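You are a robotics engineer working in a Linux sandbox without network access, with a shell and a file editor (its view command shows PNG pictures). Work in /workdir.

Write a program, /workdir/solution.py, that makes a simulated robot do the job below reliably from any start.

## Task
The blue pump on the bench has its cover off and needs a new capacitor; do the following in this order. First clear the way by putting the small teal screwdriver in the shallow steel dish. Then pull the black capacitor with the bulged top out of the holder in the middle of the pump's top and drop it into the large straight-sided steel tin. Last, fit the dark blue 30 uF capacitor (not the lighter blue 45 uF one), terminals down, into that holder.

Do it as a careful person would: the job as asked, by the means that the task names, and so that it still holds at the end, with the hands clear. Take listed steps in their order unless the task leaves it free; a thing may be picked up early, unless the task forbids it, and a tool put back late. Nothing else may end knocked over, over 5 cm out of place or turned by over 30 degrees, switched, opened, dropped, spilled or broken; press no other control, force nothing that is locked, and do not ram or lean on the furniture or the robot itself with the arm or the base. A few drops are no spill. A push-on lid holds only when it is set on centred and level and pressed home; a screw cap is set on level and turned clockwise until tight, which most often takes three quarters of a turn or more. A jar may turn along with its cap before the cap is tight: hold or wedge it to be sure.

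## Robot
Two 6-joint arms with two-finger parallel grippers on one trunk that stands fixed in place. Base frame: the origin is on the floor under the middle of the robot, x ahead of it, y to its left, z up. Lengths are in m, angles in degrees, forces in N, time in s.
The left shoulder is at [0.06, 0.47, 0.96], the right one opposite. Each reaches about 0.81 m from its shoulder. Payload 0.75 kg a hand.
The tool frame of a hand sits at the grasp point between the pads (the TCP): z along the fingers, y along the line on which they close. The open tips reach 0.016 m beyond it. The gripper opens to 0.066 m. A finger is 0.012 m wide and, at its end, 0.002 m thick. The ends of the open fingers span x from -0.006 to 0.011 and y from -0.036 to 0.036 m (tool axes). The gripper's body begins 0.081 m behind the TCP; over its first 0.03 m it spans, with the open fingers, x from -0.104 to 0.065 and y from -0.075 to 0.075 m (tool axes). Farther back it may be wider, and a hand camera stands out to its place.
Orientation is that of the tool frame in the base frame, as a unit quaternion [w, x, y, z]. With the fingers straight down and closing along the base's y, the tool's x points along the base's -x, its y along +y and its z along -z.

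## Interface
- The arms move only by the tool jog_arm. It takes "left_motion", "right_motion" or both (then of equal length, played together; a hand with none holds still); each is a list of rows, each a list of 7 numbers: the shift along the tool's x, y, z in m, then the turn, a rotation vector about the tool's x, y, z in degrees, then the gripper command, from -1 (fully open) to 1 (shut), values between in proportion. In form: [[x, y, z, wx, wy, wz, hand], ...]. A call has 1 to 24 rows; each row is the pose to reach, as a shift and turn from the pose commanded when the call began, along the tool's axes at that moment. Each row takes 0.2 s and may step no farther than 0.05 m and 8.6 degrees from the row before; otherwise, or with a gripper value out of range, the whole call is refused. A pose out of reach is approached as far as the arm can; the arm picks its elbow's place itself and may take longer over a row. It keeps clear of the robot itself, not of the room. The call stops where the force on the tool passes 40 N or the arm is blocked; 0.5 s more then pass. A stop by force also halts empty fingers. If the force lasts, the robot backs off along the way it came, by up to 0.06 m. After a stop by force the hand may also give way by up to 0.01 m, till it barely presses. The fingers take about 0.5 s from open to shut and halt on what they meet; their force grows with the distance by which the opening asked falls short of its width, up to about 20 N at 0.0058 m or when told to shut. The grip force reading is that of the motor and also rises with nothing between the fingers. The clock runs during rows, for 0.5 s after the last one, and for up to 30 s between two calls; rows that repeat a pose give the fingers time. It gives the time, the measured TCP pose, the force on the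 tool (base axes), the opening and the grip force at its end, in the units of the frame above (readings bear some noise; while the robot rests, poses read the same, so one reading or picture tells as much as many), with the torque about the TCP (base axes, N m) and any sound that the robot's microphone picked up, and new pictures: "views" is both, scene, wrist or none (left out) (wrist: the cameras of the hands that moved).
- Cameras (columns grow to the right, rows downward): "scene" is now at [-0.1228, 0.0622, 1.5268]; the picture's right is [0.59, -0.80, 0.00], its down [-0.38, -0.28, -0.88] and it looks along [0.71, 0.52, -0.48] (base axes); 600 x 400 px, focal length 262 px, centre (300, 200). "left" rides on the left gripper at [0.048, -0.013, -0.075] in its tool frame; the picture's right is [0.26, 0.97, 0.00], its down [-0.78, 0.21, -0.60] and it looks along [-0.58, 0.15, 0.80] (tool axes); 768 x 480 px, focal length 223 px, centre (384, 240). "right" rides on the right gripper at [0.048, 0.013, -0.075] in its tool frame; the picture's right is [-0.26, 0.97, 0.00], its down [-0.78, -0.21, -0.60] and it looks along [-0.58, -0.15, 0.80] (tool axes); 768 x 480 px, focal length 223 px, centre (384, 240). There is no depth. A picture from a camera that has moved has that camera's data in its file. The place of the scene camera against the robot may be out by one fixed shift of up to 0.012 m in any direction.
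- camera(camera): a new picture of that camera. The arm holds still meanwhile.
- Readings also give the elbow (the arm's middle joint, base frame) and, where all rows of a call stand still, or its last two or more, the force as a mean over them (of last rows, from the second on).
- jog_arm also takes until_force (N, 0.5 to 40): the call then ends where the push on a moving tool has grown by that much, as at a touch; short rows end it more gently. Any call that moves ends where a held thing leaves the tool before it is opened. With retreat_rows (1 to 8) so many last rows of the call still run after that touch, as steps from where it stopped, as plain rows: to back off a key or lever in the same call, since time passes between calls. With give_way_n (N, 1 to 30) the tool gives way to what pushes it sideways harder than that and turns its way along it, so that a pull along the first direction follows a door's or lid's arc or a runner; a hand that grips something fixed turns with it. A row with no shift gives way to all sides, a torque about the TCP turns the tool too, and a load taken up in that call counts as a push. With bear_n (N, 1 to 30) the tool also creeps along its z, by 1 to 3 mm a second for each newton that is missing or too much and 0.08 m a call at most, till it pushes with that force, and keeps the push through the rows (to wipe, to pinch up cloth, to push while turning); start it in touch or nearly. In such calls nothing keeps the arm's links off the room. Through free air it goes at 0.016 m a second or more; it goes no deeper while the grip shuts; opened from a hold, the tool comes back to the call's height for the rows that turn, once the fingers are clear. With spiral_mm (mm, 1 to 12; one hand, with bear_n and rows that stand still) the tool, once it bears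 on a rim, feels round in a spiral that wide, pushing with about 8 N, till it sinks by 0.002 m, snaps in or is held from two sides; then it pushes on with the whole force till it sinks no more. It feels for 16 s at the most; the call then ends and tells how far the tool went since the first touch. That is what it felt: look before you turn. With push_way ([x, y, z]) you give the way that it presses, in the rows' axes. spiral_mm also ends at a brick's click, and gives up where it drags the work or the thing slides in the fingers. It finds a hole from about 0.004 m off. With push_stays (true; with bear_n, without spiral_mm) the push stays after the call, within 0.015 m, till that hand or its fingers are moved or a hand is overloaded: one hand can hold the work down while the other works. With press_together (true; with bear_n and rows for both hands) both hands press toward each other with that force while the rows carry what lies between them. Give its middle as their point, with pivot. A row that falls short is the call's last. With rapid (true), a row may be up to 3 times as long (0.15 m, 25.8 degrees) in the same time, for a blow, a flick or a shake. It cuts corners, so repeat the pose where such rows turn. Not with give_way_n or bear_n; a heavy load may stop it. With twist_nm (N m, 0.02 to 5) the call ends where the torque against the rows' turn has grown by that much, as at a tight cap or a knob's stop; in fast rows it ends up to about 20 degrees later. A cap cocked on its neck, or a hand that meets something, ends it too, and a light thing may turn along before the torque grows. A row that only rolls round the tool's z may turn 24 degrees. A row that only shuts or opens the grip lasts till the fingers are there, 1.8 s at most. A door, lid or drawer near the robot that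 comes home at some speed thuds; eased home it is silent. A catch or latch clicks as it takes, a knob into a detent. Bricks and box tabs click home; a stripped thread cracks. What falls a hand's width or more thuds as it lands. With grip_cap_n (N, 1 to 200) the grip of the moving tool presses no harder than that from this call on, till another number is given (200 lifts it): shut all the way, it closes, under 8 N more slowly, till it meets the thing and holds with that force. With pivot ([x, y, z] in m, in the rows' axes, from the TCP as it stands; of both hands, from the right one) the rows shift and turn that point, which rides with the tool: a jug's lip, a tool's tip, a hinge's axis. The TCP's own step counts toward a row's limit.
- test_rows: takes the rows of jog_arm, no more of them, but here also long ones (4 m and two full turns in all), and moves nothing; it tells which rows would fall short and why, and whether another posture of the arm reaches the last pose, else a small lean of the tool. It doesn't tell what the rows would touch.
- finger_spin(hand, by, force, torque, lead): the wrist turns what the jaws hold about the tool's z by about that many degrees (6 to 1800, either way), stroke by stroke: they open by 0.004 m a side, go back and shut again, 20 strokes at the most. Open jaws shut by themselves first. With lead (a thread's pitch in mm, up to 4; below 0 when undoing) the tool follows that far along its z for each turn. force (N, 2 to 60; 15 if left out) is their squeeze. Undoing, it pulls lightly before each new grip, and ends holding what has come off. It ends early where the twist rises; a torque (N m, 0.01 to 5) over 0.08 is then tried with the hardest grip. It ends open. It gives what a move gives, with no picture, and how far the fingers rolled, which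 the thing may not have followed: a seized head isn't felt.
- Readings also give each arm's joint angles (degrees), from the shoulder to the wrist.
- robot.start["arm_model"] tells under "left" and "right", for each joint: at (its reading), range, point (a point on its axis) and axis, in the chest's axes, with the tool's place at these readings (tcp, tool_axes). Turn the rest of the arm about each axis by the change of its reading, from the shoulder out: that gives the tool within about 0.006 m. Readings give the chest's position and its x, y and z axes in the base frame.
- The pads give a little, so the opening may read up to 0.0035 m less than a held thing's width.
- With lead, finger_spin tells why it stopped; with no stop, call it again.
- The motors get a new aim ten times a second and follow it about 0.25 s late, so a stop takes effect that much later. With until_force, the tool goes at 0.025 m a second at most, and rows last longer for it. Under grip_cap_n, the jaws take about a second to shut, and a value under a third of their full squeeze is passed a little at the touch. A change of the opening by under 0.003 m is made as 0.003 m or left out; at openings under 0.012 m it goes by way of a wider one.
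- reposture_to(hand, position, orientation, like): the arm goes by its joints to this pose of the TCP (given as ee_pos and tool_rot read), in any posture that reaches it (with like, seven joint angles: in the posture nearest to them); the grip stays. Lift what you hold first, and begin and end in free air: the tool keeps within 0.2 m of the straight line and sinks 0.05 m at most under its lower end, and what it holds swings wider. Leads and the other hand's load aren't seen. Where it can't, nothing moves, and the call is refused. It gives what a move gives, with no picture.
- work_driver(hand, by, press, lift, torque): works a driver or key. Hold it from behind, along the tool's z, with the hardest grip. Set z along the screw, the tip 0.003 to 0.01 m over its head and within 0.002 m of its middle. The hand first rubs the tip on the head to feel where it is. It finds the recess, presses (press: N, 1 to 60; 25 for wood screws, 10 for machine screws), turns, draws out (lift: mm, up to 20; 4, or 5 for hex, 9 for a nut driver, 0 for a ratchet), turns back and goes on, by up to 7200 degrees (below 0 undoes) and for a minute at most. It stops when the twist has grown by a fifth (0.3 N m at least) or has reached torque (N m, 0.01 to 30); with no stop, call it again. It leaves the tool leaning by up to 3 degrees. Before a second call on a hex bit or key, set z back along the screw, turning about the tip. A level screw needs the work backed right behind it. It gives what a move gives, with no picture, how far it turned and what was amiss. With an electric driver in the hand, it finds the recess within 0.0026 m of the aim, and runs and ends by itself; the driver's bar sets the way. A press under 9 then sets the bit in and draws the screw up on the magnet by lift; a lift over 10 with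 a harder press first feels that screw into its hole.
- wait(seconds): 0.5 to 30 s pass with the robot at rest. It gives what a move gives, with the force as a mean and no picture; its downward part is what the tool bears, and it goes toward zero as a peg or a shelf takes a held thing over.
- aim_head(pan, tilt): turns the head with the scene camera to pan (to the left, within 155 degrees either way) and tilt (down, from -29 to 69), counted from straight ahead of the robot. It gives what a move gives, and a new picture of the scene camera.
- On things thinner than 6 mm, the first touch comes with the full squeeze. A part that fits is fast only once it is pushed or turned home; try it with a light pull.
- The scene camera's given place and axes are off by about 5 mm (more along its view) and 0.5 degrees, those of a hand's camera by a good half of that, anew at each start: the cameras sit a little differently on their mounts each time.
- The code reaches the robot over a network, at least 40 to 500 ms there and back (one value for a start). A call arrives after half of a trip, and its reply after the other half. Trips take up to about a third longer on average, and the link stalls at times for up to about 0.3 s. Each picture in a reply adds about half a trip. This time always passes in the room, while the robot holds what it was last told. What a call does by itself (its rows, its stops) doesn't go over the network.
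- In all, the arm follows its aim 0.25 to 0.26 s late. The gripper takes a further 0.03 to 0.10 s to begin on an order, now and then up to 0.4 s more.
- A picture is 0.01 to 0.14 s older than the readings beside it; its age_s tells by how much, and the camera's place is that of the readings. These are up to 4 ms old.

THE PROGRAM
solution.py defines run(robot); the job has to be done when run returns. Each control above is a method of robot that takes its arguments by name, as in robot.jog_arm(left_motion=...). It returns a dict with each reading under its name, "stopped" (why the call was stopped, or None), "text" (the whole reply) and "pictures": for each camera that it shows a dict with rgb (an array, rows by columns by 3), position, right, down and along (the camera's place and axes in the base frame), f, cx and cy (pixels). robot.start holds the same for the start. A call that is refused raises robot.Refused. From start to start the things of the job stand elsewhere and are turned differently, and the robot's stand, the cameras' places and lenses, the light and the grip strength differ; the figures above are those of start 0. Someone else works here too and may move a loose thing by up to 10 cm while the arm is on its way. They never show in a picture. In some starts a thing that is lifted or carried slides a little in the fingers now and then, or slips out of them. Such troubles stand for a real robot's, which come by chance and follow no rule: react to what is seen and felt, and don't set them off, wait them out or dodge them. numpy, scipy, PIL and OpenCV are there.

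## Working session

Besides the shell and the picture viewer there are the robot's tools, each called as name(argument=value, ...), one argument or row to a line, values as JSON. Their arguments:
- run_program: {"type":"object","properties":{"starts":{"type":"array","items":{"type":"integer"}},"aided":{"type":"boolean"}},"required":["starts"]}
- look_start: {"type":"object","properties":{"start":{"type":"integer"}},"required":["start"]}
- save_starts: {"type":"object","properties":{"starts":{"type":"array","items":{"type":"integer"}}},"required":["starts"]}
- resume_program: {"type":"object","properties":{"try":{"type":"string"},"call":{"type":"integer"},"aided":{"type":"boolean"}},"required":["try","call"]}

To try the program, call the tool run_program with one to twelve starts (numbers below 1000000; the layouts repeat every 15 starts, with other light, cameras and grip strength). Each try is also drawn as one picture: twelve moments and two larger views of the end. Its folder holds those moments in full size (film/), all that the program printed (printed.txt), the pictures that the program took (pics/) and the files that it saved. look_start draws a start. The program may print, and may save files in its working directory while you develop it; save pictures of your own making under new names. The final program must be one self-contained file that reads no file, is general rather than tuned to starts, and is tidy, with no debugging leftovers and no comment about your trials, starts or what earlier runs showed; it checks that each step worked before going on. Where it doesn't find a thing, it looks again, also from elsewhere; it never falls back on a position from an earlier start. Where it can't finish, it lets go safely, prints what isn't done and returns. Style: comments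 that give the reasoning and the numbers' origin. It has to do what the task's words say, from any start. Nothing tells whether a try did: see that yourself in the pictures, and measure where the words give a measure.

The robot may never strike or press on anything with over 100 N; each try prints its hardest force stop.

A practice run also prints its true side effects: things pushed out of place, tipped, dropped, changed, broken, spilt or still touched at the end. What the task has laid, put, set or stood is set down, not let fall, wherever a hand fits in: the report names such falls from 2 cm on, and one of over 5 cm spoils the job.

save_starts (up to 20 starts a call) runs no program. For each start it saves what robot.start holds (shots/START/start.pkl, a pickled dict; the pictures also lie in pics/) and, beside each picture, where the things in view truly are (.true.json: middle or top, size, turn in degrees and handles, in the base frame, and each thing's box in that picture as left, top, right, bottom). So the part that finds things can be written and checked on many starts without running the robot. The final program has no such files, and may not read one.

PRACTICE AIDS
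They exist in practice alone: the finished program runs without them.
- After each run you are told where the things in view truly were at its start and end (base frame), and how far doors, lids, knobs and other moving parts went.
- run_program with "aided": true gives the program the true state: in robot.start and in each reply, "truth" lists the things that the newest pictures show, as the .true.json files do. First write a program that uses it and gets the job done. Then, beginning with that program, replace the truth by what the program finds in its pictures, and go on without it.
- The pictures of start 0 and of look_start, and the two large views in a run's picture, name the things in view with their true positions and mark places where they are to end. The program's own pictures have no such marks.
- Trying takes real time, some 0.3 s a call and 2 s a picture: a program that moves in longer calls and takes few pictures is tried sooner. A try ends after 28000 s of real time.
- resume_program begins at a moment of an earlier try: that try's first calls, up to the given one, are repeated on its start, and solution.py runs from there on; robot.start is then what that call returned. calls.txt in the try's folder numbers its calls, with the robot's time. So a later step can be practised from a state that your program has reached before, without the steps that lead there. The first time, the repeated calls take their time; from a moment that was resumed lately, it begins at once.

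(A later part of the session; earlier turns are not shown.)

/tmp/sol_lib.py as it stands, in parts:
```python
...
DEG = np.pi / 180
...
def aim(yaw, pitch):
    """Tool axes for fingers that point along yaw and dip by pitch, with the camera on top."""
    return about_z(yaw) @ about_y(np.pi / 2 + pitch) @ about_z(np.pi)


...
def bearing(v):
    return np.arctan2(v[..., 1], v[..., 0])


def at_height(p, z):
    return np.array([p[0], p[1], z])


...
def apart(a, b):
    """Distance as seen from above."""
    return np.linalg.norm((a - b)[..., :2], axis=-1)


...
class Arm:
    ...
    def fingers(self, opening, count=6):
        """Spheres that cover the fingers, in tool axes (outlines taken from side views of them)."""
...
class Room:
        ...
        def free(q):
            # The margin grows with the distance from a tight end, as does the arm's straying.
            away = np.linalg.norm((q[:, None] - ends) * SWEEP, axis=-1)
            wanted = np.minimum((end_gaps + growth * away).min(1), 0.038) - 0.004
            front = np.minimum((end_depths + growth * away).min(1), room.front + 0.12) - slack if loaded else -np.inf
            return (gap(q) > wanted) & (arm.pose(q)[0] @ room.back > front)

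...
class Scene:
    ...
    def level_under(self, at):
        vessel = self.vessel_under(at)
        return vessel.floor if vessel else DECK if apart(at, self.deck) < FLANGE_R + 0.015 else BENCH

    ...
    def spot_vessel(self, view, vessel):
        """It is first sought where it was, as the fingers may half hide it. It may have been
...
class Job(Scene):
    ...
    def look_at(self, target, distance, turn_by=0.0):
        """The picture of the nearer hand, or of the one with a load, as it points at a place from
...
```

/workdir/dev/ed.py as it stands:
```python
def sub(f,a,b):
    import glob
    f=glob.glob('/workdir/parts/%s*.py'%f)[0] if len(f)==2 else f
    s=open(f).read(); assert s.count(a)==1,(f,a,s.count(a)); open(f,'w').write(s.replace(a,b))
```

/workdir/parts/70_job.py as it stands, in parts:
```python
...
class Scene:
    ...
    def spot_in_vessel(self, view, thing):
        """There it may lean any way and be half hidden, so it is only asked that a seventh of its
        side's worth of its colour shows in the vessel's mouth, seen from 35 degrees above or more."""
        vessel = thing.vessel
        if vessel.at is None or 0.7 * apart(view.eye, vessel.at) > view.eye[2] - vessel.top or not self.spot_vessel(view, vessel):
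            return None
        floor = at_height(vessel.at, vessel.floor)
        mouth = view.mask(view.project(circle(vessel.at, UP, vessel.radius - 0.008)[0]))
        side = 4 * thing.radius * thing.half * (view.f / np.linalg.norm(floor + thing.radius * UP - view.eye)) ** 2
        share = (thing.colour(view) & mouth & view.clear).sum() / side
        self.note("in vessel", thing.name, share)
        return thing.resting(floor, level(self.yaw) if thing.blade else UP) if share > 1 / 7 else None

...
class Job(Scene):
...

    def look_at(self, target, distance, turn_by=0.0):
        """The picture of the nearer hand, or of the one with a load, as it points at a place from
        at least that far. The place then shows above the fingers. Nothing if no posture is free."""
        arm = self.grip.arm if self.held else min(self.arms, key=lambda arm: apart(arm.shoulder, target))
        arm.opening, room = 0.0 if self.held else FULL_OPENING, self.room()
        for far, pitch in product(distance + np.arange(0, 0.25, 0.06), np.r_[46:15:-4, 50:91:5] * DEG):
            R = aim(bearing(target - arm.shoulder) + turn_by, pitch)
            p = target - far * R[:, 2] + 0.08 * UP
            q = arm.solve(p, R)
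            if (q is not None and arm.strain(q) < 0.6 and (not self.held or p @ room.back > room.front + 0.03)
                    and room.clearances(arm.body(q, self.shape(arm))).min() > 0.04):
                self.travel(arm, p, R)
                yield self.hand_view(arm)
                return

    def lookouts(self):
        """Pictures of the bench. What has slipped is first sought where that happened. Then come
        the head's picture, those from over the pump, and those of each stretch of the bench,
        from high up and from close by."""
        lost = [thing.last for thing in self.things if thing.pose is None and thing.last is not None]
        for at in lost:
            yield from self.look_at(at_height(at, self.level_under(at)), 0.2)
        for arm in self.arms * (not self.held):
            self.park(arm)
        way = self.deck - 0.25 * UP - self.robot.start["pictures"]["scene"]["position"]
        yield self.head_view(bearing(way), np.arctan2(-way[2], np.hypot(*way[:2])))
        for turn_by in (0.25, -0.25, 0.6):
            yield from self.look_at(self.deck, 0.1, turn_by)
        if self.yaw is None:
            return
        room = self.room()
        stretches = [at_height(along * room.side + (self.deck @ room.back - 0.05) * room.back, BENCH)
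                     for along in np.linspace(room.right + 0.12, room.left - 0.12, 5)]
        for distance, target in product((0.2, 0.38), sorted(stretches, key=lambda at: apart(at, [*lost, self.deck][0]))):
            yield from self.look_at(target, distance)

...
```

```bash
cd /workdir && sed -n 341,660p parts/70_job.py; cat dev/tail.py; cat dev/mkf.sh; cat dev/tr.sh
```

```text
                + [thing.name for thing in self.things if thing.pose is None])

    def survey(self):
        """Find all that has no known place. Small and black things are left to the hands' cameras."""
        if self.deck is None:
            self.seek_pump()
        for view in self.lookouts():
            with_pump = False
            if view.arm and view.eye[2] > DECK + 0.05:
                with suppress(Trouble):
                    self.see_deck(view)
                    with_pump = True
            if with_pump and self.yaw is None:
                self.yaw = pump_yaw(view, self.deck)
            for vessel in self.vessels:
                if vessel.at is None:
                    pose = self.vote_vessel(view, vessel, vessel.far_rings, self.deck, 0.6, (-0.01, 0, 0.01))
                    self.note("survey", vessel.name, pose)
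                    vessel.at = at_height(pose.at, vessel.top) if pose.fit > 0.38 else None
            for thing in self.things:
                if thing.pose is None and view.arm:
                    thing.pose = self.spot(view, thing, self.deck if thing.last is None else thing.last, 0.7, with_pump)
                elif thing.pose is None and thing is self.new:
                    thing.pose = self.spot_resting(view, thing, self.deck, 0.55, [BENCH])
            if not self.missing():
                return
        for item in (*self.vessels, *self.things):
            item.doubts.clear()
        raise Trouble("the search did not find the " + " and the ".join(self.missing()), grave=True)

    # -- planning

    def varied(self, site):
        site.ways[:, -1] += self.variety * self.random.random(len(site.ways))
        return site

    def site_of(self, thing, pose):
        """Where a thing is taken from. Closing fingers turn a lying thing square."""
        spot, vessel = pose.at - thing.height(pose.axis) * UP, self.vessel_under(pose.at)
        if not pose.lies:
            ways = upright()
        elif thing.blade:
            ways = lying([bearing(pose.axis)], np.arange(-40, 41, 5), banks=(0, -15, 15))
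        else:
            ways = lying([bearing(pose.axis)], (0, -10, 10, -20, 20), banks=(0, -15, 15, -30, 30))
        rim = vessel.top + 0.025 if vessel else DECK + 0.012 if spot[2] > 1.0 else 0
        return self.varied(Site(spot, ways, max(rim - spot[2], 0.03)))

    def goal_of(self, thing):
        if thing is self.new:
            site = Site(self.deck - HOLDER_DEPTH * UP, upright(), HOLDER_DEPTH + 0.015, 50 * DEG, True)
        else:
            leans = (0, -15, 15, -45, 45, -90, 90, -135, 135, 180)
            ways = lying(YAWS, tilts=TILTS) if thing.blade else upright(leans, (0.015, 0.03, 0.05, 0.10))
            vessel = thing.vessel
            site = Site(at_height(vessel.at, vessel.floor), ways, vessel.top + 0.025 - vessel.floor, 110 * DEG, True)
        return self.varied(site)

    def rests(self, thing):
        """Free places on the bench, each as a site to put a thing and one to take it again. They
        lie among the job's things, where there is sure to be bench."""
        room = self.room(without=thing)
        axes = list(level(np.arange(8) * 45 * DEG)) * thing.pose.lies + [UP] * (not thing.blade)
        for at in level_grid(at_height(self.deck - 0.15 * room.side, BENCH), 0.36, 0.03).reshape(-1, 3):
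            if (room.on_bench(at, 0.085) and at @ room.back < self.deck @ room.back + 0.04
                    and room.from_posts(at + 0.02 * UP) > 0.06 and all(apart(at, other) > 0.05 for other in self.taken)):
                for axis in axes:
                    ways = upright() if axis is UP else lying([bearing(axis)], tilts=TILTS if thing.blade else (0,))
                    yield Site(at, ways), self.site_of(thing, thing.resting(at, axis))

    def plan(self, thing, aside=False):
        """The next grasp and where it is to lead: the goal if one grip serves both places, else
        a free spot on the bench from which one does. With `aside`, any free spot will do."""
        free, full = self.room(without=thing), self.room()
        source, goal = None if self.held else self.site_of(thing, thing.pose), None if aside else self.goal_of(thing)

        @cache
        def move(grip, site):
            return Move(thing, grip, site, grip.arm.q if self.held or site is source else None)

        @cache
        def hand(arm, tight):
            return arm.hand(thing.opening(tight))

        def leg(grips, start, end, best):
            """The cheapest pair of moves with one of the grips, if it costs less than `best`."""
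            def cost(grip):
                return sum(move(grip, site).cost for site in (start, end) if site)

            chosen = None
            for grip in sorted(grips, key=cost):
                if start and cost(grip) < best:
                    move(grip, start).fit(full if start is source else free, hand(grip.arm, grip.tight))
                if cost(grip) < best:
                    blade = thing.spheres(grip.at, grip.axis)[5:] * [1, 1, 1, 0]
                    move(grip, end).fit(free, np.vstack([hand(grip.arm, False), blade]))
                if cost(grip) < best:
                    best, chosen = cost(grip), (start and move(grip, start), move(grip, end))
            return best, chosen

        grips = [grip for arm in self.arms for grip in grips_for(thing, arm)]
        first = [self.grip] if self.held else [grip for grip in grips if np.isfinite(move(grip, source).cost)]
        cost, chosen = (np.inf, None) if aside else leg(first, source, goal, np.inf)
        if cost > RELAY:
            last = [] if aside else [grip for grip in grips if not grip.tight and np.isfinite(move(grip, goal).cost)]
            least = 0 if aside else min((move(grip, goal).cost for grip in last), default=np.inf)
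            for rest, again in self.rests(thing):
                there, pair = leg(first, source, rest, cost - RELAY - least)
                if pair:
                    onward, second = (0, pair) if aside else leg(last, again, goal, cost - RELAY - there)
                    if second:
                        cost, chosen = there + RELAY + onward, pair
        if not chosen:
            if not self.held:
                self.doubt(thing)
            raise Trouble(f"no way is found to move the {thing.name}")
        take, put = chosen
        self.note("plan", cost, take and take.cost, put.cost, put.grip.arm.side, put.grip.pitch / DEG, put.grip.cost, "tight" * put.grip.tight, put.site.final, put.site.spot, put.drop, bearing(put.R[:, 2]) / DEG)
        return take, put

    # -- taking

    def fetch(self, thing):
        """Look from afar, plan anew, and look twice more on the way in; then grip and lift."""
        looked = None
        for _ in range(4):
            take = self.plan(thing)[0]
            arm, grip, R = take.grip.arm, take.grip, take.R
            if arm is looked:
                break
            arm.opening = FULL_OPENING
            self.travel(arm, thing.pose.at - R @ grip.at + stand_off(R, FAR), R)
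            self.see_thing(arm, thing, 0.14)
            looked = arm
        arm.opening = thing.opening()
        self.travel(arm, thing.pose.at - R @ grip.at + stand_off(R, NEAR), R)
        # Nearly shut fingers would hide the thing.
        for distance in (NEAR, 0.035 if grip.tight else 0.012):
            before = thing.pose
            arm.settle(before.at - R @ grip.at + stand_off(R, distance), R, 0.003)
            self.see_thing(arm, thing, 0.14)
            if apart(thing.pose.at, before.at) > 0.02 or thing.pose.axis @ before.axis < 0.9:
                raise Trouble(f"the {thing.name} has moved")
        p = thing.pose.at - R @ grip.at
        if grip.tight:
            arm.grip(thing.opening(tight=True))
            arm.settle(p + stand_off(R, 0.022), R)
        arm.settle(p + 0.004 * UP, R, 0.002)
        arm.slide(p, R)
        arm.grip(0.0)
        if abs(arm.width - grip.width) > 0.002 + 0.05 * grip.width:
            raise Trouble(f"the fingers have missed the {thing.name}")
        self.held, self.grip = thing, Grip(arm, (thing.pose.at - arm.p) @ arm.R, grip.axis)
        self.lift(thing, take.site)

    def lift(self, thing, site):
        """A capacitor that has slid down hangs by its very rim; it is set back to be taken anew."""
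        arm, planned, start = self.arm, self.grip, self.arm.p
        arm.settle(start + 0.03 * UP, arm.R, 0.005)
        self.hand_view(arm)
        slid = (arm.R @ (planned.at - self.grip.at))[2]
        self.note("slid", slid * 1000)
        if slid > 0.01:
            arm.press(2, 2)
            self.let_go(thing)
            raise Trouble(f"the {thing.name} has slid in the fingers")
        arm.settle(start + (site.lift + slid) * UP, arm.R, 0.005)

    # -- putting

    def over(self, put, height):
        """The TCP that holds the load so high over its site, by what is known now."""
        site = self.goal_of(self.held) if put.site.final else put.site
        return site.tcp(self.held, self.grip, put.R) + height * UP

    def see_site(self, site):
        view = self.hand_view(self.arm)
        if site.final and self.held.vessel:
            self.see_vessel(view, self.held.vessel)
        elif site.final:
            self.see_deck(view)
        elif not bare(view, site.spot):
            self.taken.append(site.spot)
            raise Trouble("the spot on the bench is not free")

    def carry(self, thing, aside=False):
        """Take the load to where the plan says, looking twice on the way in, and leave it there."""
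        arm, put = self.grip.arm, self.plan(thing, aside)[1]
        self.travel(arm, self.over(put, put.site.lift + ABOVE), put.R)
        self.see_site(put.site)
        if put.site.final:
            put = self.plan(thing)[1]
        before = self.over(put, put.site.lift)
        self.travel(arm, before, put.R)
        self.see_site(put.site)
        if apart(self.over(put, 0), before) > 0.025:
            raise Trouble(f"the place for the {thing.name} has moved")
        if put.site.final and thing is self.new:
            self.insert(thing, bearing(put.R[:, 2]))
        else:
            arm.settle(self.over(put, put.site.lift), put.R, 0.004)
            arm.settle(self.over(put, put.drop or 0.012), put.R, 0.003)
            if not put.drop:
                arm.press(2.4, 2)
        thing.pose = self.load()
        self.let_go(thing)
        arm.opening = FULL_OPENING
        arm.slide(arm.p + stand_off(arm.R, FAR - NEAR))
        self.see_thing(arm, thing, 0.14)

    def let_go(self, thing):
        """The fingers open only a little, as the holder or a vessel's wall may be near."""
        self.arm.grip(thing.opening() - 0.008)
        self.held, self.grip, thing.last = None, None, self.load().at
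        self.arm.settle(self.arm.p + stand_off(self.arm.R, NEAR), self.arm.R, 0.008)

    def see_foot(self):
        """The load's foot against the holder's mouth, both taken from one picture."""
        self.see_deck(self.hand_view(self.arm))
        pose = self.load()
        foot = pose.at - self.held.half * pose.axis - self.deck
        self.note("foot", foot * 1000, pose.axis / DEG)
        return foot

    def thread(self, aim_at):
        """Lower the foot into the holder by sight. That leaves 1.7 mm all round, and the foot
        drifts as it sinks, so it has to start within 0.8 mm. False if the rim stops it."""
        stalls, foot = 0, self.see_foot()
        for _ in range(18):
            if foot[2] < -0.010:
                return True
            # The rim is met 3 mm under the deck.
            entering = foot[2] < -0.005 or apart(foot, aim_at) < (0.0008 if foot[2] > 0.001 else 0.0013)
            height = foot[2] - 0.006 if entering else max(foot[2] - 0.004, 0.003)
            self.arm.nudge(self.grip.at - self.held.half * self.grip.axis, self.grip.axis,
                           self.deck + at_height(aim_at, height))
            before, foot = foot, self.see_foot()
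            stalls += entering and before[2] - foot[2] < 0.002
            if stalls == 2:
                break
        return False

    def insert(self, thing, yaw):
        """Should the rim stop the foot, the pictures are a little off: it is aimed 1.5 mm to each side in turn."""
        arm = self.arm
        for aim_at in [np.zeros(3), *0.0015 * level(yaw + np.array([0, 180, 90, 270]) * DEG)]:
            for height in (0.016, 0.009):
                R = aim(yaw, self.grip.pitch) @ self.grip.roll
                arm.settle(self.deck + (thing.half + height) * UP - R @ self.grip.at, R, 0.002)
                self.see_foot()
            if self.thread(aim_at):
                # The holder is a loose sleeve, so a light push takes it to the bottom.
                for force in (3, 7):
                    arm.press(3.6, force)
                    if self.see_foot()[2] < 0.004 - HOLDER_DEPTH:
                        break
                return
            arm.slide(arm.p + 0.018 * UP)
        raise Trouble("the capacitor does not go into the holder")

    # -- the steps

    def recover(self, thing, trouble):
        """After a trouble: see whether the load is still there, give up one that is stuck where
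        it lay, and draw back into free air."""
        arm = self.arm
        if self.held and (self.grip.arm.shut or trouble.grave and np.linalg.norm(self.load().at - thing.pose.at) < 0.015):
            self.held, self.grip, thing.last = None, None, self.load().at
            if np.linalg.norm(thing.last - thing.pose.at) > 0.09:
                thing.pose = None
        with suppress(Trouble):
            if not self.held and not arm.opening:
                arm.grip(thing.opening())
            if arm.p[2] < DECK + 0.09:
                arm.slide(arm.p + (0.05 * UP if self.held else stand_off(arm.R, NEAR)))

    def deliver(self, thing):
        """One step of the job. It only counts as done once the thing is seen in its place."""
        self.variety, thing.doubts, troubles = 0.0, [], []
        for _ in range(16):
            try:
                if self.missing():
                    self.survey()
                if not self.held and self.is_home(thing):
                    return True
                if not self.held:
                    self.fetch(thing)
                self.carry(thing)
            except Trouble as trouble:
                print(f"Trying again, as {trouble}.")
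                self.note("trouble", trouble)
                self.recover(thing, trouble)
                troubles.append(trouble)
                self.variety = min(0.15 * len(troubles), 0.6)
            if sum(trouble.grave for trouble in troubles) > 2:
                break
        return not self.held and thing.pose is not None and self.is_home(thing)

    def finish(self):
        """Set down what is still held, and take both hands away from the work."""
        if self.held:
            with suppress(Trouble):
                self.carry(self.held, aside=True)
        for arm in self.arms:
            with suppress(Trouble):
                self.park(arm)


def run(robot):
    job = Job(robot)
    steps = [(job.driver, "put the screwdriver in the dish"), (job.old, "drop the bulged capacitor into the tin"),
             (job.new, "fit the 30 uF capacitor")]
    while steps and job.deliver(steps[0][0]):
        steps.pop(0)
    job.finish()
    print("Not done: " + "; ".join(text for _, text in steps) + "." if steps else "All three steps are done.")


import sys, time
sys.path.insert(0,'/workdir')
from dev.rec import Rec, fmt
_run=run
def run(robot):
    robot=Rec(robot); f=open('trace.txt','w')
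    def note(self,*a): print(len(robot.log)-1,*map(fmt,a),file=f,flush=True)
    Scene.note=note
    try: _run(robot)
    except Exception as e:
        import traceback; traceback.print_exc(file=f); print('CRASH',repr(e),[x.name for x in traceback.extract_tb(e.__traceback__)][2:])
    finally: robot.save(); print('cpu %.0f'%time.process_time(),file=f,flush=True)
#!/bin/sh
# mkf.sh "[(thing,(lo,hi)),...]" seed
cd /workdir; cat parts/*.py dev/fault_tail.py > solution.py; echo "FAULTS=$1; SEED=${2:-0}" >> solution.py
#!/bin/sh
# short trace: tr.sh run [first] [last]
awk -v a=${2:-0} -v b=${3:-9999} '$1+0>=a && $1+0<=b' runs/$1/trace.txt | sed -E 's/([0-9]\.[0-9]{3})[0-9]/\1/g; s/0\.([0-9]{3})/.\1/g; s/30 uF capacitor/new/; s/bulged capacitor/old/; s/screwdriver/drv/' | cut -c1-${W:-150}
```

```bash
cd /workdir && cat dev/fault_tail.py; cat dev/replay.py; cat dev/t42.py; cat dev/mc.py; cat dev/rec.py
```

```text
import sys, time
sys.path.insert(0,'/workdir')
from dev.rec import Rec, fmt
import hashlib
_run=run
class Faulty(Rec):
    """Practice only: slackens the grip once, when the load has gone a given way."""
    job=None
    def jog_arm(s,**kw):
        job=s.job; key=[k for k in kw if k.endswith('_motion')][0]
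        if job.held and s.faults and job.held is job.things[s.faults[0][0]]:
            rows=kw[key]; arm=job.grip.arm
            gone=s.gone+np.cumsum(np.linalg.norm(np.diff(np.r_[[[0,0,0]],np.array(rows)[:,:3]],axis=0),axis=1))
            if gone[-1]>s.faults[0][1]:
                k=int(np.argmax(gone>s.faults[0][1])); s.faults.pop(0); s.gone=0
                last=rows[k][:6]; slack=1-2*(arm.width+.008)/.066
                kw={key:rows[:min(k+1,14)]+[last+[1.]]*2+[last+[slack]]*4+[last+[1.]]*3}
                o=s._r.jog_arm(**kw); o['stopped']=o['stopped'] or 'stopped: FAULT'
                s.log.append(('jog_arm',kw,o)); return o
            s.gone=gone[-1]
        elif not job.held: s.gone=0
        o=s._r.jog_arm(**kw); s.log.append(('jog_arm',kw,o)); return o
def run(robot):
    robot=Faulty(robot); f=open('trace.txt','w')
    rnd=np.random.default_rng(int(hashlib.md5(np.asarray(robot.start['pictures']['scene']['rgb']).tobytes()).hexdigest()[:8],16)+SEED)
    robot.faults=[(k,rnd.uniform(*r)) for k,r in FAULTS]; robot.gone=0
    print('FAULTS',[(k,round(d,3)) for k,d in robot.faults])
    init=Job.__init__
    def ini(self,*a): init(self,*a); robot.job=self
    Job.__init__=ini
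    def note(self,*a): print(len(robot.log)-1,*map(fmt,a),file=f,flush=True)
    Scene.note=note
    try: _run(robot)
    except Exception as e:
        import traceback; traceback.print_exc(file=f); print('CRASH',repr(e),[x.name for x in traceback.extract_tb(e.__traceback__)][2:])
    finally: robot.save(); print('cpu %.0f'%time.process_time(),file=f,flush=True)
"""Replays a recorded try against the current parts (calls must come in the same order)."""
import pickle,sys
from dev.lib import *
import sol_lib
from dev.rec import fmt
class End(BaseException): pass
class Replay:
    class Refused(Exception): pass
    def __init__(s,run,upto=None):
        s.log=pickle.load(open(run+'/r_log.pkl','rb')); s.start=s.log[0][2]; s.i=0; s.upto=upto or len(s.log)-1
    def __getattr__(s,n):
        def g(**kw):
            if n=='test_rows': return {}
            if s.i>=s.upto: raise End('end of log at %s'%n)
            s.i+=1
            if s.log[s.i][0]!=n: raise End('call %d: %s, recorded %s'%(s.i,n,s.log[s.i][0]))
            return s.log[s.i][2]
        return g
def replay(run,upto=None,quiet=False):
    r=Replay(run,upto); jobs=[]
    np.set_printoptions(precision=4,suppress=True,linewidth=220)
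    init=Job.__init__
    def ini(self,*a): init(self,*a); jobs.append(self)
    Job.__init__=ini
    Scene.note=lambda self,*a: quiet or print(r.i,*map(fmt,a))
    try: sol_lib.run(r)
    except (End,Trouble) as e: print('ended',repr(e))
    Job.__init__=init
    return jobs[0],r
def readings(run,side,first=0,last=10**6):
    np.set_printoptions(precision=4,suppress=True,linewidth=220)
    log=pickle.load(open(run+'/r_log.pkl','rb'))
    for i,(n,kw,o) in enumerate(log):
        if first<=i<=last and side+'_motion' in kw:
            rows=kw[side+'_motion']
            print(i,'%.1f'%o['t'],len(rows),np.round(np.array(rows[-1][:3])*1000,1),np.round(rows[-1][3:],1),'p',np.round(o[side+'_ee_pos'],4),'F',o[side+'_wrist_force'],'w',o[side+'_gripper_width'],o['stopped'] or '',{k:v for k,v in kw.items() if 'motion' not in k and k!='push_way'} or '')
def pics(run,calls,**kw):
    """Montage of the pictures returned by these calls (negative: counted among the pictures from the end)."""
    log=pickle.load(open(run+'/r_log.pkl','rb')); has=[i for i,l in enumerate(log) if l[2].get('pictures')]; ims=[]
    for c in calls:
        c=has[c] if c<0 else c
        a=np.array(list(log[c][2]['pictures'].values())[0]['rgb']).copy()
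        x,y=(kw.get('crop') or (0,0))[:2]
        cv2.putText(a,str(c),(x+4,y+18),0,.6,(0,255,0),2); ims.append(a)
    mont(ims,'/workdir/pics/m.png',**kw)
def views(run,calls=None):
    log=pickle.load(open(run+'/r_log.pkl','rb')); arms={s:Arm(Fake(log[0][2]),s) for s in ('left','right')}; has=[i for i,l in enumerate(log) if l[0]=='camera' and l[1]['camera']!='scene']
    calls=has if calls is None else [has[c] if c<0 else c for c in calls]
    for i,(n,kw,o) in enumerate(log):
        if 'left_ee_pos' in o: [a.read(o) for a in arms.values()]
        if i in calls and i in has:
            arm=arms[kw['camera']]; v=View(o['pictures'][arm.side],arm.blockers(),arm); v.arm=arm; v.i=i
            yield v
from dev.replay import *
import sys
ims=[]
for spec in sys.argv[1:]:
    run,calls=spec.split(':'); calls=list(map(int,calls.split(',')))
    for v in views('runs/'+run):
        if v.i in calls:
            m=black(v)&(v.clear>0); a=np.clip(v.rgb,0,255).astype(np.uint8); b=a.copy(); b[m]=(255,0,255); b[v.clear==0]//=3
            cv2.putText(a,str(v.i),(4,18),0,.6,(0,255,0),2); ims+=[a,b]
mont(ims,'/workdir/pics/m.png',cols=2,scale=.9)
"""Random resting poses: is there a plan?  mc.py what n layouts..."""
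from dev.sim import *
what,n=sys.argv[1],int(sys.argv[2]); rng=np.random.default_rng(1)
def sample(job):
    th={'d':job.driver,'o':job.old,'n':job.new}[what[0]]
    if th is not job.driver: job.driver.pose=job.driver.resting(at_height(job.dish.at,DISH_FLOOR),level(np.array(0.)))
    if th is job.new: job.old.pose=job.old.resting(at_height(job.tin.at,TIN_FLOOR),UP)
    room=job.room(without=th)
    while True:
        ax=level(np.array(rng.uniform(-np.pi,np.pi)))
        if what[1]=='d': at=job.deck+np.r_[rng.uniform(-.07,.07,2),0]; ok=apart(at+.008*ax*bool(th.blade),job.deck)<.07
        elif what[1]=='s': at=at_height(job.dish.at,DISH_FLOOR)+np.r_[rng.uniform(-.06,.06,2),0]; ok=job.vessel_under(at) is job.dish
        else: at=at_height(job.deck+about_z(job.yaw)@[rng.uniform(-.2,.1),rng.uniform(-.4,.15),0],BENCH); ok=job.vessel_under(at) is None and apart(at,job.deck)>.09
        p=th.resting(at,ax); sp=th.spheres(p.at,p.axis)
        g=(room.from_posts(sp[:,:3]+.0005*UP)-sp[:,3]).min()
        if ok and g>-.0001: th.pose=p; return th,(room.from_posts(sp[:,:3]+.012*UP)-sp[:,3]).min()
tot=bad=0
for k in map(int,sys.argv[3:]):
    for i in range(n):
        job,r=setup(k); th,g=sample(job); p=th.pose; t=time.process_time(); loc=about_z(-job.yaw)@(p.at-job.deck); head='%d uv %s hd %d gap %d'%(k,np.round(loc[:2]*1000).astype(int),(bearing(p.axis)-job.yaw+np.pi)%(2*np.pi)/DEG-180,g*1e3)
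        tot+=1
        try:
            take,put=job.plan(th); g=take.grip
            if os.environ.get('V'): print(head,g.arm.side[0],'hold %.3f'%(-(g.at-[.002,0,.012])@g.axis),'tight'*g.tight,'pitch %d'%(np.arcsin(-take.R[2,2])/DEG),'%.1f+%.1f'%(take.cost,put.cost),'' if put.site.final else 'relay','%.0fs'%(time.process_time()-t),flush=True)
        except Trouble: bad+=1; print(head,'NONE %.0fs'%(time.process_time()-t),flush=True)
print(bad,'of',tot)
import pickle,time
class Rec:
    """Development wrapper: records every call and reply."""
    def __init__(s,robot):
        s._r=robot; s.start=robot.start; s.Refused=robot.Refused; s.log=[('start',{},robot.start)]; s.notes=[]
    def __getattr__(s,n):
        f=getattr(s._r,n)
        def g(**kw):
            o=f(**kw); s.log.append((n,kw,o)); return o
        return g
    def note(s,*a): s.notes.append((len(s.log)-1,)+a)
    def save(s):
        pickle.dump(s.log,open('r_log.pkl','wb')); pickle.dump(s.notes,open('r_notes.pkl','wb'))
import numpy as np
def fmt(x):
    if isinstance(x,(float,np.floating)): return '%.2f'%x
    if isinstance(x,np.ndarray): return '['+' '.join(('%.1f' if np.abs(x).max()>2 else '%.4f')%v for v in x.ravel())+']'
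    if isinstance(x,(list,tuple)): return '('+' '.join(map(fmt,x))+')'
    if hasattr(x,'fit'): return fmt((x.fit,x.at,x.axis))
    return str(x)
```

```bash
cd /workdir && cat dev/slips.py; ls runs | tr '\n' ' '; cat dev/sim.py; cat dev/lib.py
```

```text
import pickle,glob,os,sys,numpy as np
np.set_printoptions(precision=3,suppress=True,linewidth=200)
for run in sorted(glob.glob('runs/'+(sys.argv[1] if len(sys.argv)>1 else '0')+'*')):
    if not os.path.exists(run+'/r_log.pkl'): continue
    log=pickle.load(open(run+'/r_log.pkl','rb')); held={}
    for i,(n,kw,o) in enumerate(log):
        for s in ('left','right'):
            if s+'_motion' not in kw: continue
            w=o[s+'_gripper_width']; p=np.array(o[s+'_ee_pos']); shut=kw[s+'_motion'][-1][-1]>.99
            if not shut: held.pop(s,None); continue
            if s not in held:
                if w>.005: held[s]=[(i,o['t'],p,w,o[s+'_gripper_force'])]
                continue
            h=held[s]; h.append((i,o['t'],p,w,o[s+'_gripper_force']))
            if w<.005:
                print(run[5:],s,'at',h[0][2],' '.join('| %d t%.1f dz%.0f dxy%.0f w%.1f f%.0f'%(a,t-h[0][1],(q-h[0][2])[2]*1e3,np.linalg.norm((q-h[0][2])[:2])*1e3,ww*1e3,f) for a,t,q,ww,f in h[-4:])); held.pop(s)
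002_start1 003_start1 004_start1 005_start3 006_start14 006_start2 006_start4 006_start5 007_start2 007_start5 008_start1 008_start14 008_start19 008_start30 008_start33 008_start38 008_start42 008_start51 009_start5 010_start5 010_start9 011_start5 012_start5 012_start7 012_start9 014_start2 014_start7 014_start9 015_start9 016_start7 016_start9 017_start1 017_start2 017_start6 017_start7 018_start6 019_start7 020_start0 020_start10 020_start12 020_start14 020_start3 020_start5 021_start0 021_start10 021_start11 021_start12 021_start13 021_start4 021_start8 021_start9 022_start10 022_start13 022_start14 022_start4 022_start8 022_start9 023_start1 023_start14 023_start4 023_start8 024_start0 024_start6 024_start7 024_start9 025_start10 025_start13 025_start6 025_start7 """Kinematic stand-in: perfect arms, vision replaced by the truth. Tests planning on all layouts."""
import json,time,copy,sys
from dev.lib import *
import sol_lib
def truth(k): return {t['name']:t for t in json.load(open(f'/workdir/shots/{k}/pics/000_scene.true.json'))['things']}
class Sim:
    class Refused(Exception): pass
    def __init__(s,k): s.start=pickle.load(open(f'/workdir/shots/{k}/start.pkl','rb')); s.rows=0; s.gap=1
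def setq(arm,q): arm.q=np.array(q); arm.read_p,arm.read_R=arm.p,arm.R=arm.frames(q)[2:]
def setup(k,seed=None):
    r=Sim(k); job=Job(r); T=truth(k); rng=np.random.default_rng(seed)
    def send(arm,goals,**o):
        if job.deck is not None and getattr(job,'cur',None):
            sh=arm.hand(arm.width); sh=sh[sh[:,2]<-.06]; room=job.room()
            for q in goals:
                g=room.clearances(arm.body(q,sh))[:len(sh)]
                if job.held: r.out=min(getattr(r,'out',9),(arm.pose(q)[0]-job.deck)@room.back)
                if g.min()<r.gap: r.gap=g.min(); r.part=sh[g.argmin(),:3]
        r.rows+=len(goals); setq(arm,goals[-1]); arm.width=arm.opening if arm.opening else 2*job.cur.radius-.0015
    Arm.send=send
    if 'bulged capacitor' in T: job.deck=at_height(T['bulged capacitor']['centre'],DECK); job.yaw=np.array((T['bulged capacitor']['yaw']-130)*DEG)
    else: job.deck=np.array([.389,.841,DECK]); job.yaw=np.array(45*DEG)
    job.dish.at=at_height(T['nut dish']['centre'],DISH_TOP); job.tin.at=at_height(T['scrap tin']['centre'],TIN_TOP)
    job.old.pose=job.old.resting(job.deck-HOLDER_DEPTH*UP,UP); job.new.pose=job.new.resting(at_height(T[CAP]['centre'],BENCH),UP)
    job.driver.pose=Pose(job.deck+about_z(job.yaw)@[-.0235,-.049,.0068],-level(job.yaw))
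    return job,r
def play(job,r):
    out=[]; t0=time.process_time()
    def see_thing(arm,thing,half):
        z=job.level_under(thing.pose.at); ax=thing.pose.axis
        if z==DECK and not thing.blade: thing.pose=thing.resting(job.deck-HOLDER_DEPTH*UP,UP)
        else: thing.pose=thing.resting(at_height(thing.pose.at,z),UP if ax[2]>.7 else unit(ax*[1,1,0]+1e-9))
    job.see_thing=see_thing
    for n in ('see_site','hand_view'): setattr(job,n,lambda *a:None)
    job.insert=lambda thing,yaw: job.arm.slide(job.arm.p-.059*UP)
    plan=job.plan; plans=[]
    def pl(thing,*a):
        o=plan(thing,*a)
        if not job.held: plans.append(o)
        return o
    job.plan=pl
    fetch=job.fetch
    def fe(thing):
        fetch(thing); take,put=plans[-1]
        d=lambda R:'%d/%d'%(bearing(R[:,2])/DEG,np.arcsin(-R[2,2])/DEG*(1 if R[2,0]>0 else -1))
        out.append('%s %s %s>%s %.1f+%.1f%s'%(thing.name[:3],take.grip.arm.side[0],d(take.R),d(put.R),take.cost,put.cost,' d%d'%(put.drop*1e3) if put.site.final else ' via %s'%put.site.spot[:2]))
    job.fetch=fe
    def rec(thing,t): raise KeyError(t)
    job.recover=rec
    try:
        job.head_view=lambda *a:None; g=job.lookouts(); next(g); next(g)
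        for t in job.things: job.cur=t; r.gap=1; job.deliver(t); out[-1]+=' g%d%s'%(r.gap*1e3,np.round(r.part*100).astype(int) if r.gap<.025 else '')
        for a in job.arms: job.park(a)
    except (Trouble,KeyError) as e: out.append('!!! '+str(e))
    return ' | '.join(out)+' out %.2f rows %d cpu %.0f'%(getattr(r,'out',9),r.rows,time.process_time()-t0)
if __name__=='__main__':
  for k in map(int,sys.argv[1:]) if sys.argv[1:] else range(15):
    print(k,play(*setup(k)),flush=True)
import glob,sys,types
sys.path.insert(0,'/workdir')
src=''.join(open(f).read() for f in sorted(glob.glob('/workdir/parts/*.py')))
import os
open('/tmp/sl%d'%os.getpid(),'w').write(src); os.replace('/tmp/sl%d'%os.getpid(),'/tmp/sol_lib.py')
sys.path.insert(0,'/tmp')
from sol_lib import *
from dev.data import *
from dev.mont import mont
np.set_printoptions(precision=2,suppress=True,linewidth=200)
class Fake:
    def __init__(s,start): s.start=start
def hand_view(d,opening=.066,grow=.002):
    a=Arm(Fake(d['start']),d['side']); sh=a.hand_shape(opening)[14:]
    sh=a.hand_shape(opening); sh=sh[sh[:,2]>-.07]
    return View(d['pic'],np.c_[d['p']+sh[:,:3]@d['R'].T,sh[:,3]+grow])
def draw(v,pts,col=(0,255,0),img=None,s=1):
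    img=cv2.resize(np.clip(v.rgb,0,255).astype(np.uint8),None,fx=s,fy=s,interpolation=cv2.INTER_CUBIC) if img is None else img
    for x,y in v.project(np.reshape(pts,(-1,3)))*s:
        if abs(x)<1e4 and abs(y)<1e4: cv2.circle(img,(int(x),int(y)),1,col,-1)
    return img
```

```bash
cd /workdir && python3 dev/slips.py 02[0-2] | cut -c1-220; python3 dev/slips.py 01 | cut -c1-220
```

```text
020_start0 left at [0.327 0.79  1.113] | 17 t0.0 dz0 dxy0 w12.9 f20 | 18 t1.2 dz29 dxy3 w12.9 f20 | 20 t2.4 dz80 dxy33 w13.8 f0 | 21 t3.5 dz80 dxy34 w0.0 f16
020_start14 right at [0.556 0.04  1.109] | 43 t0.0 dz0 dxy0 w38.6 f32 | 44 t2.2 dz29 dxy2 w0.0 f25
020_start14 right at [ 0.594 -0.251  0.87 ] | 85 t0.0 dz0 dxy0 w38.6 f33 | 86 t1.5 dz21 dxy4 w38.6 f33 | 87 t2.5 dz33 dxy2 w39.7 f0 | 89 t8.1 dz45 dxy1 w0.0 f26
021_start10 left at [0.47  0.782 1.115] | 40 t56.3 dz128 dxy37 w12.5 f34 | 41 t57.4 dz132 dxy37 w12.5 f33 | 43 t61.7 dz95 dxy315 w12.5 f33 | 45 t65.3 dz27 dxy266 w0.0 f26
021_start11 left at [0.596 0.642 0.861] | 63 t0.0 dz0 dxy0 w38.7 f28 | 64 t1.4 dz17 dxy3 w38.7 f28 | 65 t2.6 dz30 dxy1 w38.7 f28 | 67 t5.1 dz46 dxy1 w0.0 f19
021_start12 left at [0.521 0.172 1.111] | 55 t0.0 dz0 dxy0 w39.3 f34 | 56 t1.2 dz30 dxy1 w39.3 f33 | 58 t3.0 dz56 dxy2 w0.0 f23
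021_start13 left at [0.644 0.697 0.859] | 183 t0.0 dz0 dxy0 w38.6 f33 | 184 t1.2 dz16 dxy4 w38.6 f33 | 185 t2.2 dz31 dxy1 w38.6 f33 | 187 t4.7 dz201 dxy39 w0.0 f24
021_start4 left at [0.563 0.275 1.11 ] | 46 t0.0 dz0 dxy0 w39.7 f33 | 47 t1.8 dz33 dxy1 w0.0 f21
021_start4 left at [0.569 0.141 0.842] | 86 t1.2 dz22 dxy1 w38.6 f33 | 87 t1.9 dz30 dxy2 w38.6 f33 | 89 t3.6 dz117 dxy49 w39.7 f0 | 90 t4.6 dz120 dxy51 w0.0 f26
021_start9 left at [0.519 0.261 1.129] | 38 t1.4 dz28 dxy2 w39.2 f33 | 40 t3.2 dz55 dxy3 w39.2 f33 | 41 t4.8 dz142 dxy48 w39.2 f33 | 42 t8.1 dz-46 dxy295 w0.0 f26
022_start13 left at [0.396 0.786 1.113] | 14 t0.0 dz0 dxy0 w12.6 f33 | 15 t1.2 dz29 dxy1 w12.6 f33 | 17 t2.4 dz28 dxy61 w13.6 f0 | 18 t3.6 dz20 dxy66 w0.0 f25
022_start14 right at [ 0.533 -0.021  1.11 ] | 17 t0.0 dz0 dxy0 w12.7 f33 | 18 t2.0 dz27 dxy1 w0.0 f26
022_start14 right at [ 0.536 -0.005  1.105] | 29 t0.0 dz0 dxy0 w12.7 f33 | 30 t2.2 dz37 dxy3 w0.0 f26
022_start9 left at [0.49  0.214 1.117] | 14 t0.0 dz0 dxy0 w12.9 f33 | 15 t1.4 dz30 dxy2 w12.6 f33 | 17 t3.1 dz77 dxy37 w14.0 f0 | 18 t4.4 dz79 dxy38 w0.0 f26
010_start5 left at [0.32  0.84  1.116] | 41 t0.0 dz0 dxy0 w39.8 f33 | 42 t2.4 dz53 dxy1 w0.0 f20
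010_start9 left at [0.521 0.263 1.128] | 39 t0.0 dz0 dxy0 w38.8 f34 | 40 t2.4 dz53 dxy1 w0.0 f25
012_start5 left at [0.331 0.785 1.103] | 13 t0.0 dz0 dxy0 w13.1 f33 | 14 t1.2 dz14 dxy3 w2.3 f0
```

```bash
cd /workdir && grep -H "in vessel" runs/02[2-5]*/trace.txt | sed 's/runs.//; s/.trace.txt//' | grep bulged | tr '\n' ';'; python3 -m dev.t42 025_start10:64 025_start13:80
```

```text
022_start10:54 in vessel bulged capacitor 1.65;022_start13:80 in vessel bulged capacitor 0.84;022_start4:110 in vessel bulged capacitor 0.82;022_start8:53 in vessel bulged capacitor 0.63;022_start9:77 in vessel bulged capacitor 1.17;024_start0:70 in vessel bulged capacitor 0.00;024_start0:75 in vessel bulged capacitor 0.00;024_start0:81 in vessel bulged capacitor 0.00;024_start0:86 in vessel bulged capacitor 0.00;024_start0:92 in vessel bulged capacitor 0.00;024_start0:97 in vessel bulged capacitor 0.00;024_start0:102 in vessel bulged capacitor 0.01;024_start0:106 in vessel bulged capacitor 0.00;024_start0:111 in vessel bulged capacitor 0.00;024_start0:117 in vessel bulged capacitor 0.00;024_start0:122 in vessel bulged capacitor 0.00;024_start0:127 in vessel bulged capacitor 0.00;024_start0:131 in vessel bulged capacitor 0.00;024_start0:136 in vessel bulged capacitor 0.00;024_start0:141 in vessel bulged capacitor 0.03;024_start6:61 in vessel bulged capacitor 0.00;024_start6:66 in vessel bulged capacitor 0.00;024_start6:71 in vessel bulged capacitor 0.00;024_start6:75 in vessel bulged capacitor 0.00;024_start6:80 in vessel bulged capacitor 0.00;024_start6:85 in vessel bulged capacitor 0.00;024_start6:89 in vessel bulged capacitor 0.00;024_start6:94 in vessel bulged capacitor 0.00;024_start6:107 in vessel bulged capacitor 0.00;024_start6:112 in vessel bulged capacitor 0.00;024_start6:117 in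 vessel bulged capacitor 0.00;024_start6:121 in vessel bulged capacitor 0.00;024_start6:126 in vessel bulged capacitor 0.00;024_start6:131 in vessel bulged capacitor 0.00;024_start7:53 in vessel bulged capacitor 0.00;024_start7:56 in vessel bulged capacitor 0.01;024_start7:59 in vessel bulged capacitor 0.01;024_start7:61 in vessel bulged capacitor 0.18;024_start9:74 in vessel bulged capacitor 0.79;025_start10:64 in vessel bulged capacitor 0.59;025_start13:80 in vessel bulged capacitor 0.15;025_start6:55 in vessel bulged capacitor 0.00;025_start6:60 in vessel bulged capacitor 0.00;025_start6:65 in vessel bulged capacitor 0.00;025_start6:69 in vessel bulged capacitor 0.00;025_start6:74 in vessel bulged capacitor 0.00;025_start6:79 in vessel bulged capacitor 0.00;025_start6:83 in vessel bulged capacitor 0.00;025_start6:88 in vessel bulged capacitor 0.00;025_start6:93 in vessel bulged capacitor 0.00;025_start7:53 in vessel bulged capacitor 0.00;025_start7:92 in vessel bulged capacitor 1.07;
```

View /workdir/pics/m.png

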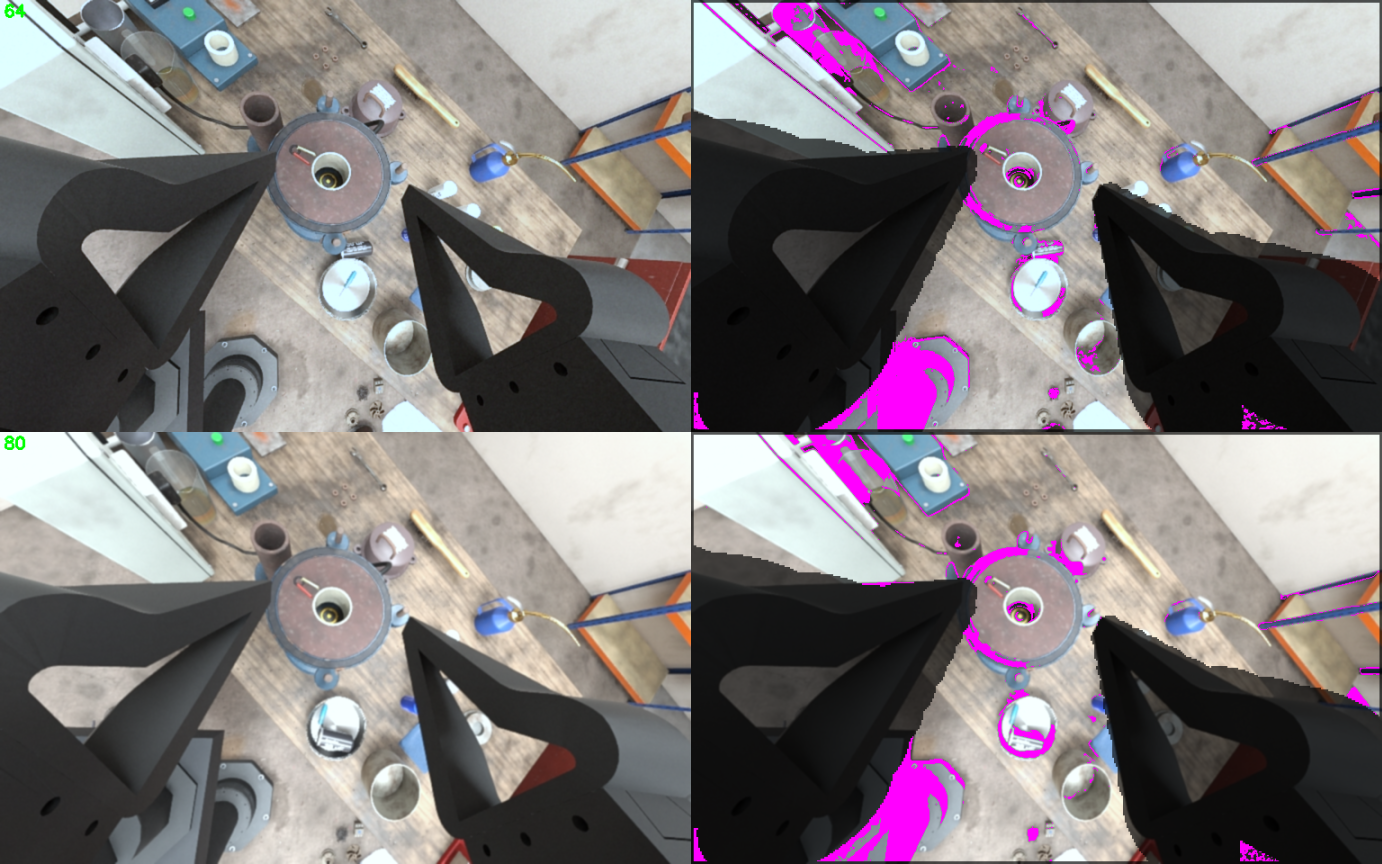

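```bash
cd /workdir && cp -r parts parts_v5 && cat dev/ed.py && cat > /tmp/e.py <<'EOF'
from dev.ed import sub
sub('70','''    def look_at(self, target, distance, turn_by=0.0):
        """The picture of the nearer hand, or of the one with a load, as it points at a place from
        at least that far. The place then shows above the fingers. Nothing if no posture is free."""''',
'''    def look_at(self, target, distance, turn_by):
        """The picture of the nearer hand, or of the one with a load, as it points at a place from
        at least that far. The place then shows above the fingers. The hand is turned aside, as
        straight ahead its roll would be at its stop. Nothing if no posture is free."""''')
sub('70','''        for far, pitch in product(distance + np.arange(0, 0.25, 0.06), np.r_[46:15:-4, 50:91:5] * DEG):
            R = aim(bearing(target - arm.shoulder) + turn_by, pitch)''',
'''        for far, pitch, way in product(distance + np.arange(0, 0.25, 0.06), np.r_[46:15:-4, 50:91:5] * DEG, (1, -1)):
            R = aim(bearing(target - arm.shoulder) + way * turn_by, pitch)''')
sub('70','''        lost = [thing.last for thing in self.things if thing.pose is None and thing.last is not None]
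        for at in lost:
            yield from self.look_at(at_height(at, self.level_under(at)), 0.2)
''','''        lost = [thing.last for thing in self.things if thing.pose is None and thing.last is not None]
        for at in lost:
            yield from self.look_at(at_height(at, self.level_under(at)), 0.15, 0.4)
''')
sub('70','''        for distance, target in product((0.2, 0.38), sorted(stretches, key=lambda at: apart(at, [*lost, self.deck][0]))):
            yield from self.look_at(target, distance)''',
'''        stretches.sort(key=lambda at: apart(at, [*lost, self.deck][0]))
        for (distance, turn_by), target in product(((0.15, 0.4), (0.3, -0.4)), stretches):
            yield from self.look_at(target, distance, turn_by)''')
sub('70','''        if vessel.at is None or 0.7 * apart(view.eye, vessel.at) > view.eye[2] - vessel.top or not self.spot_vessel(view, vessel):
            return None''','''        if vessel.at is None or not 0.7 * apart(view.eye, vessel.at) < view.eye[2] - vessel.top < 0.25 or not self.spot_vessel(view, vessel):
            return None''')
EOF
python3 /tmp/e.py && sh dev/mkf.sh "[(1,(0.12,0.5))]" 1 && python3 -c "import solution"
```

```text
def sub(f,a,b):
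    import glob
    f=glob.glob('/workdir/parts/%s*.py'%f)[0] if len(f)==2 else f
    s=open(f).read(); assert s.count(a)==1,(f,a,s.count(a)); open(f,'w').write(s.replace(a,b))
```

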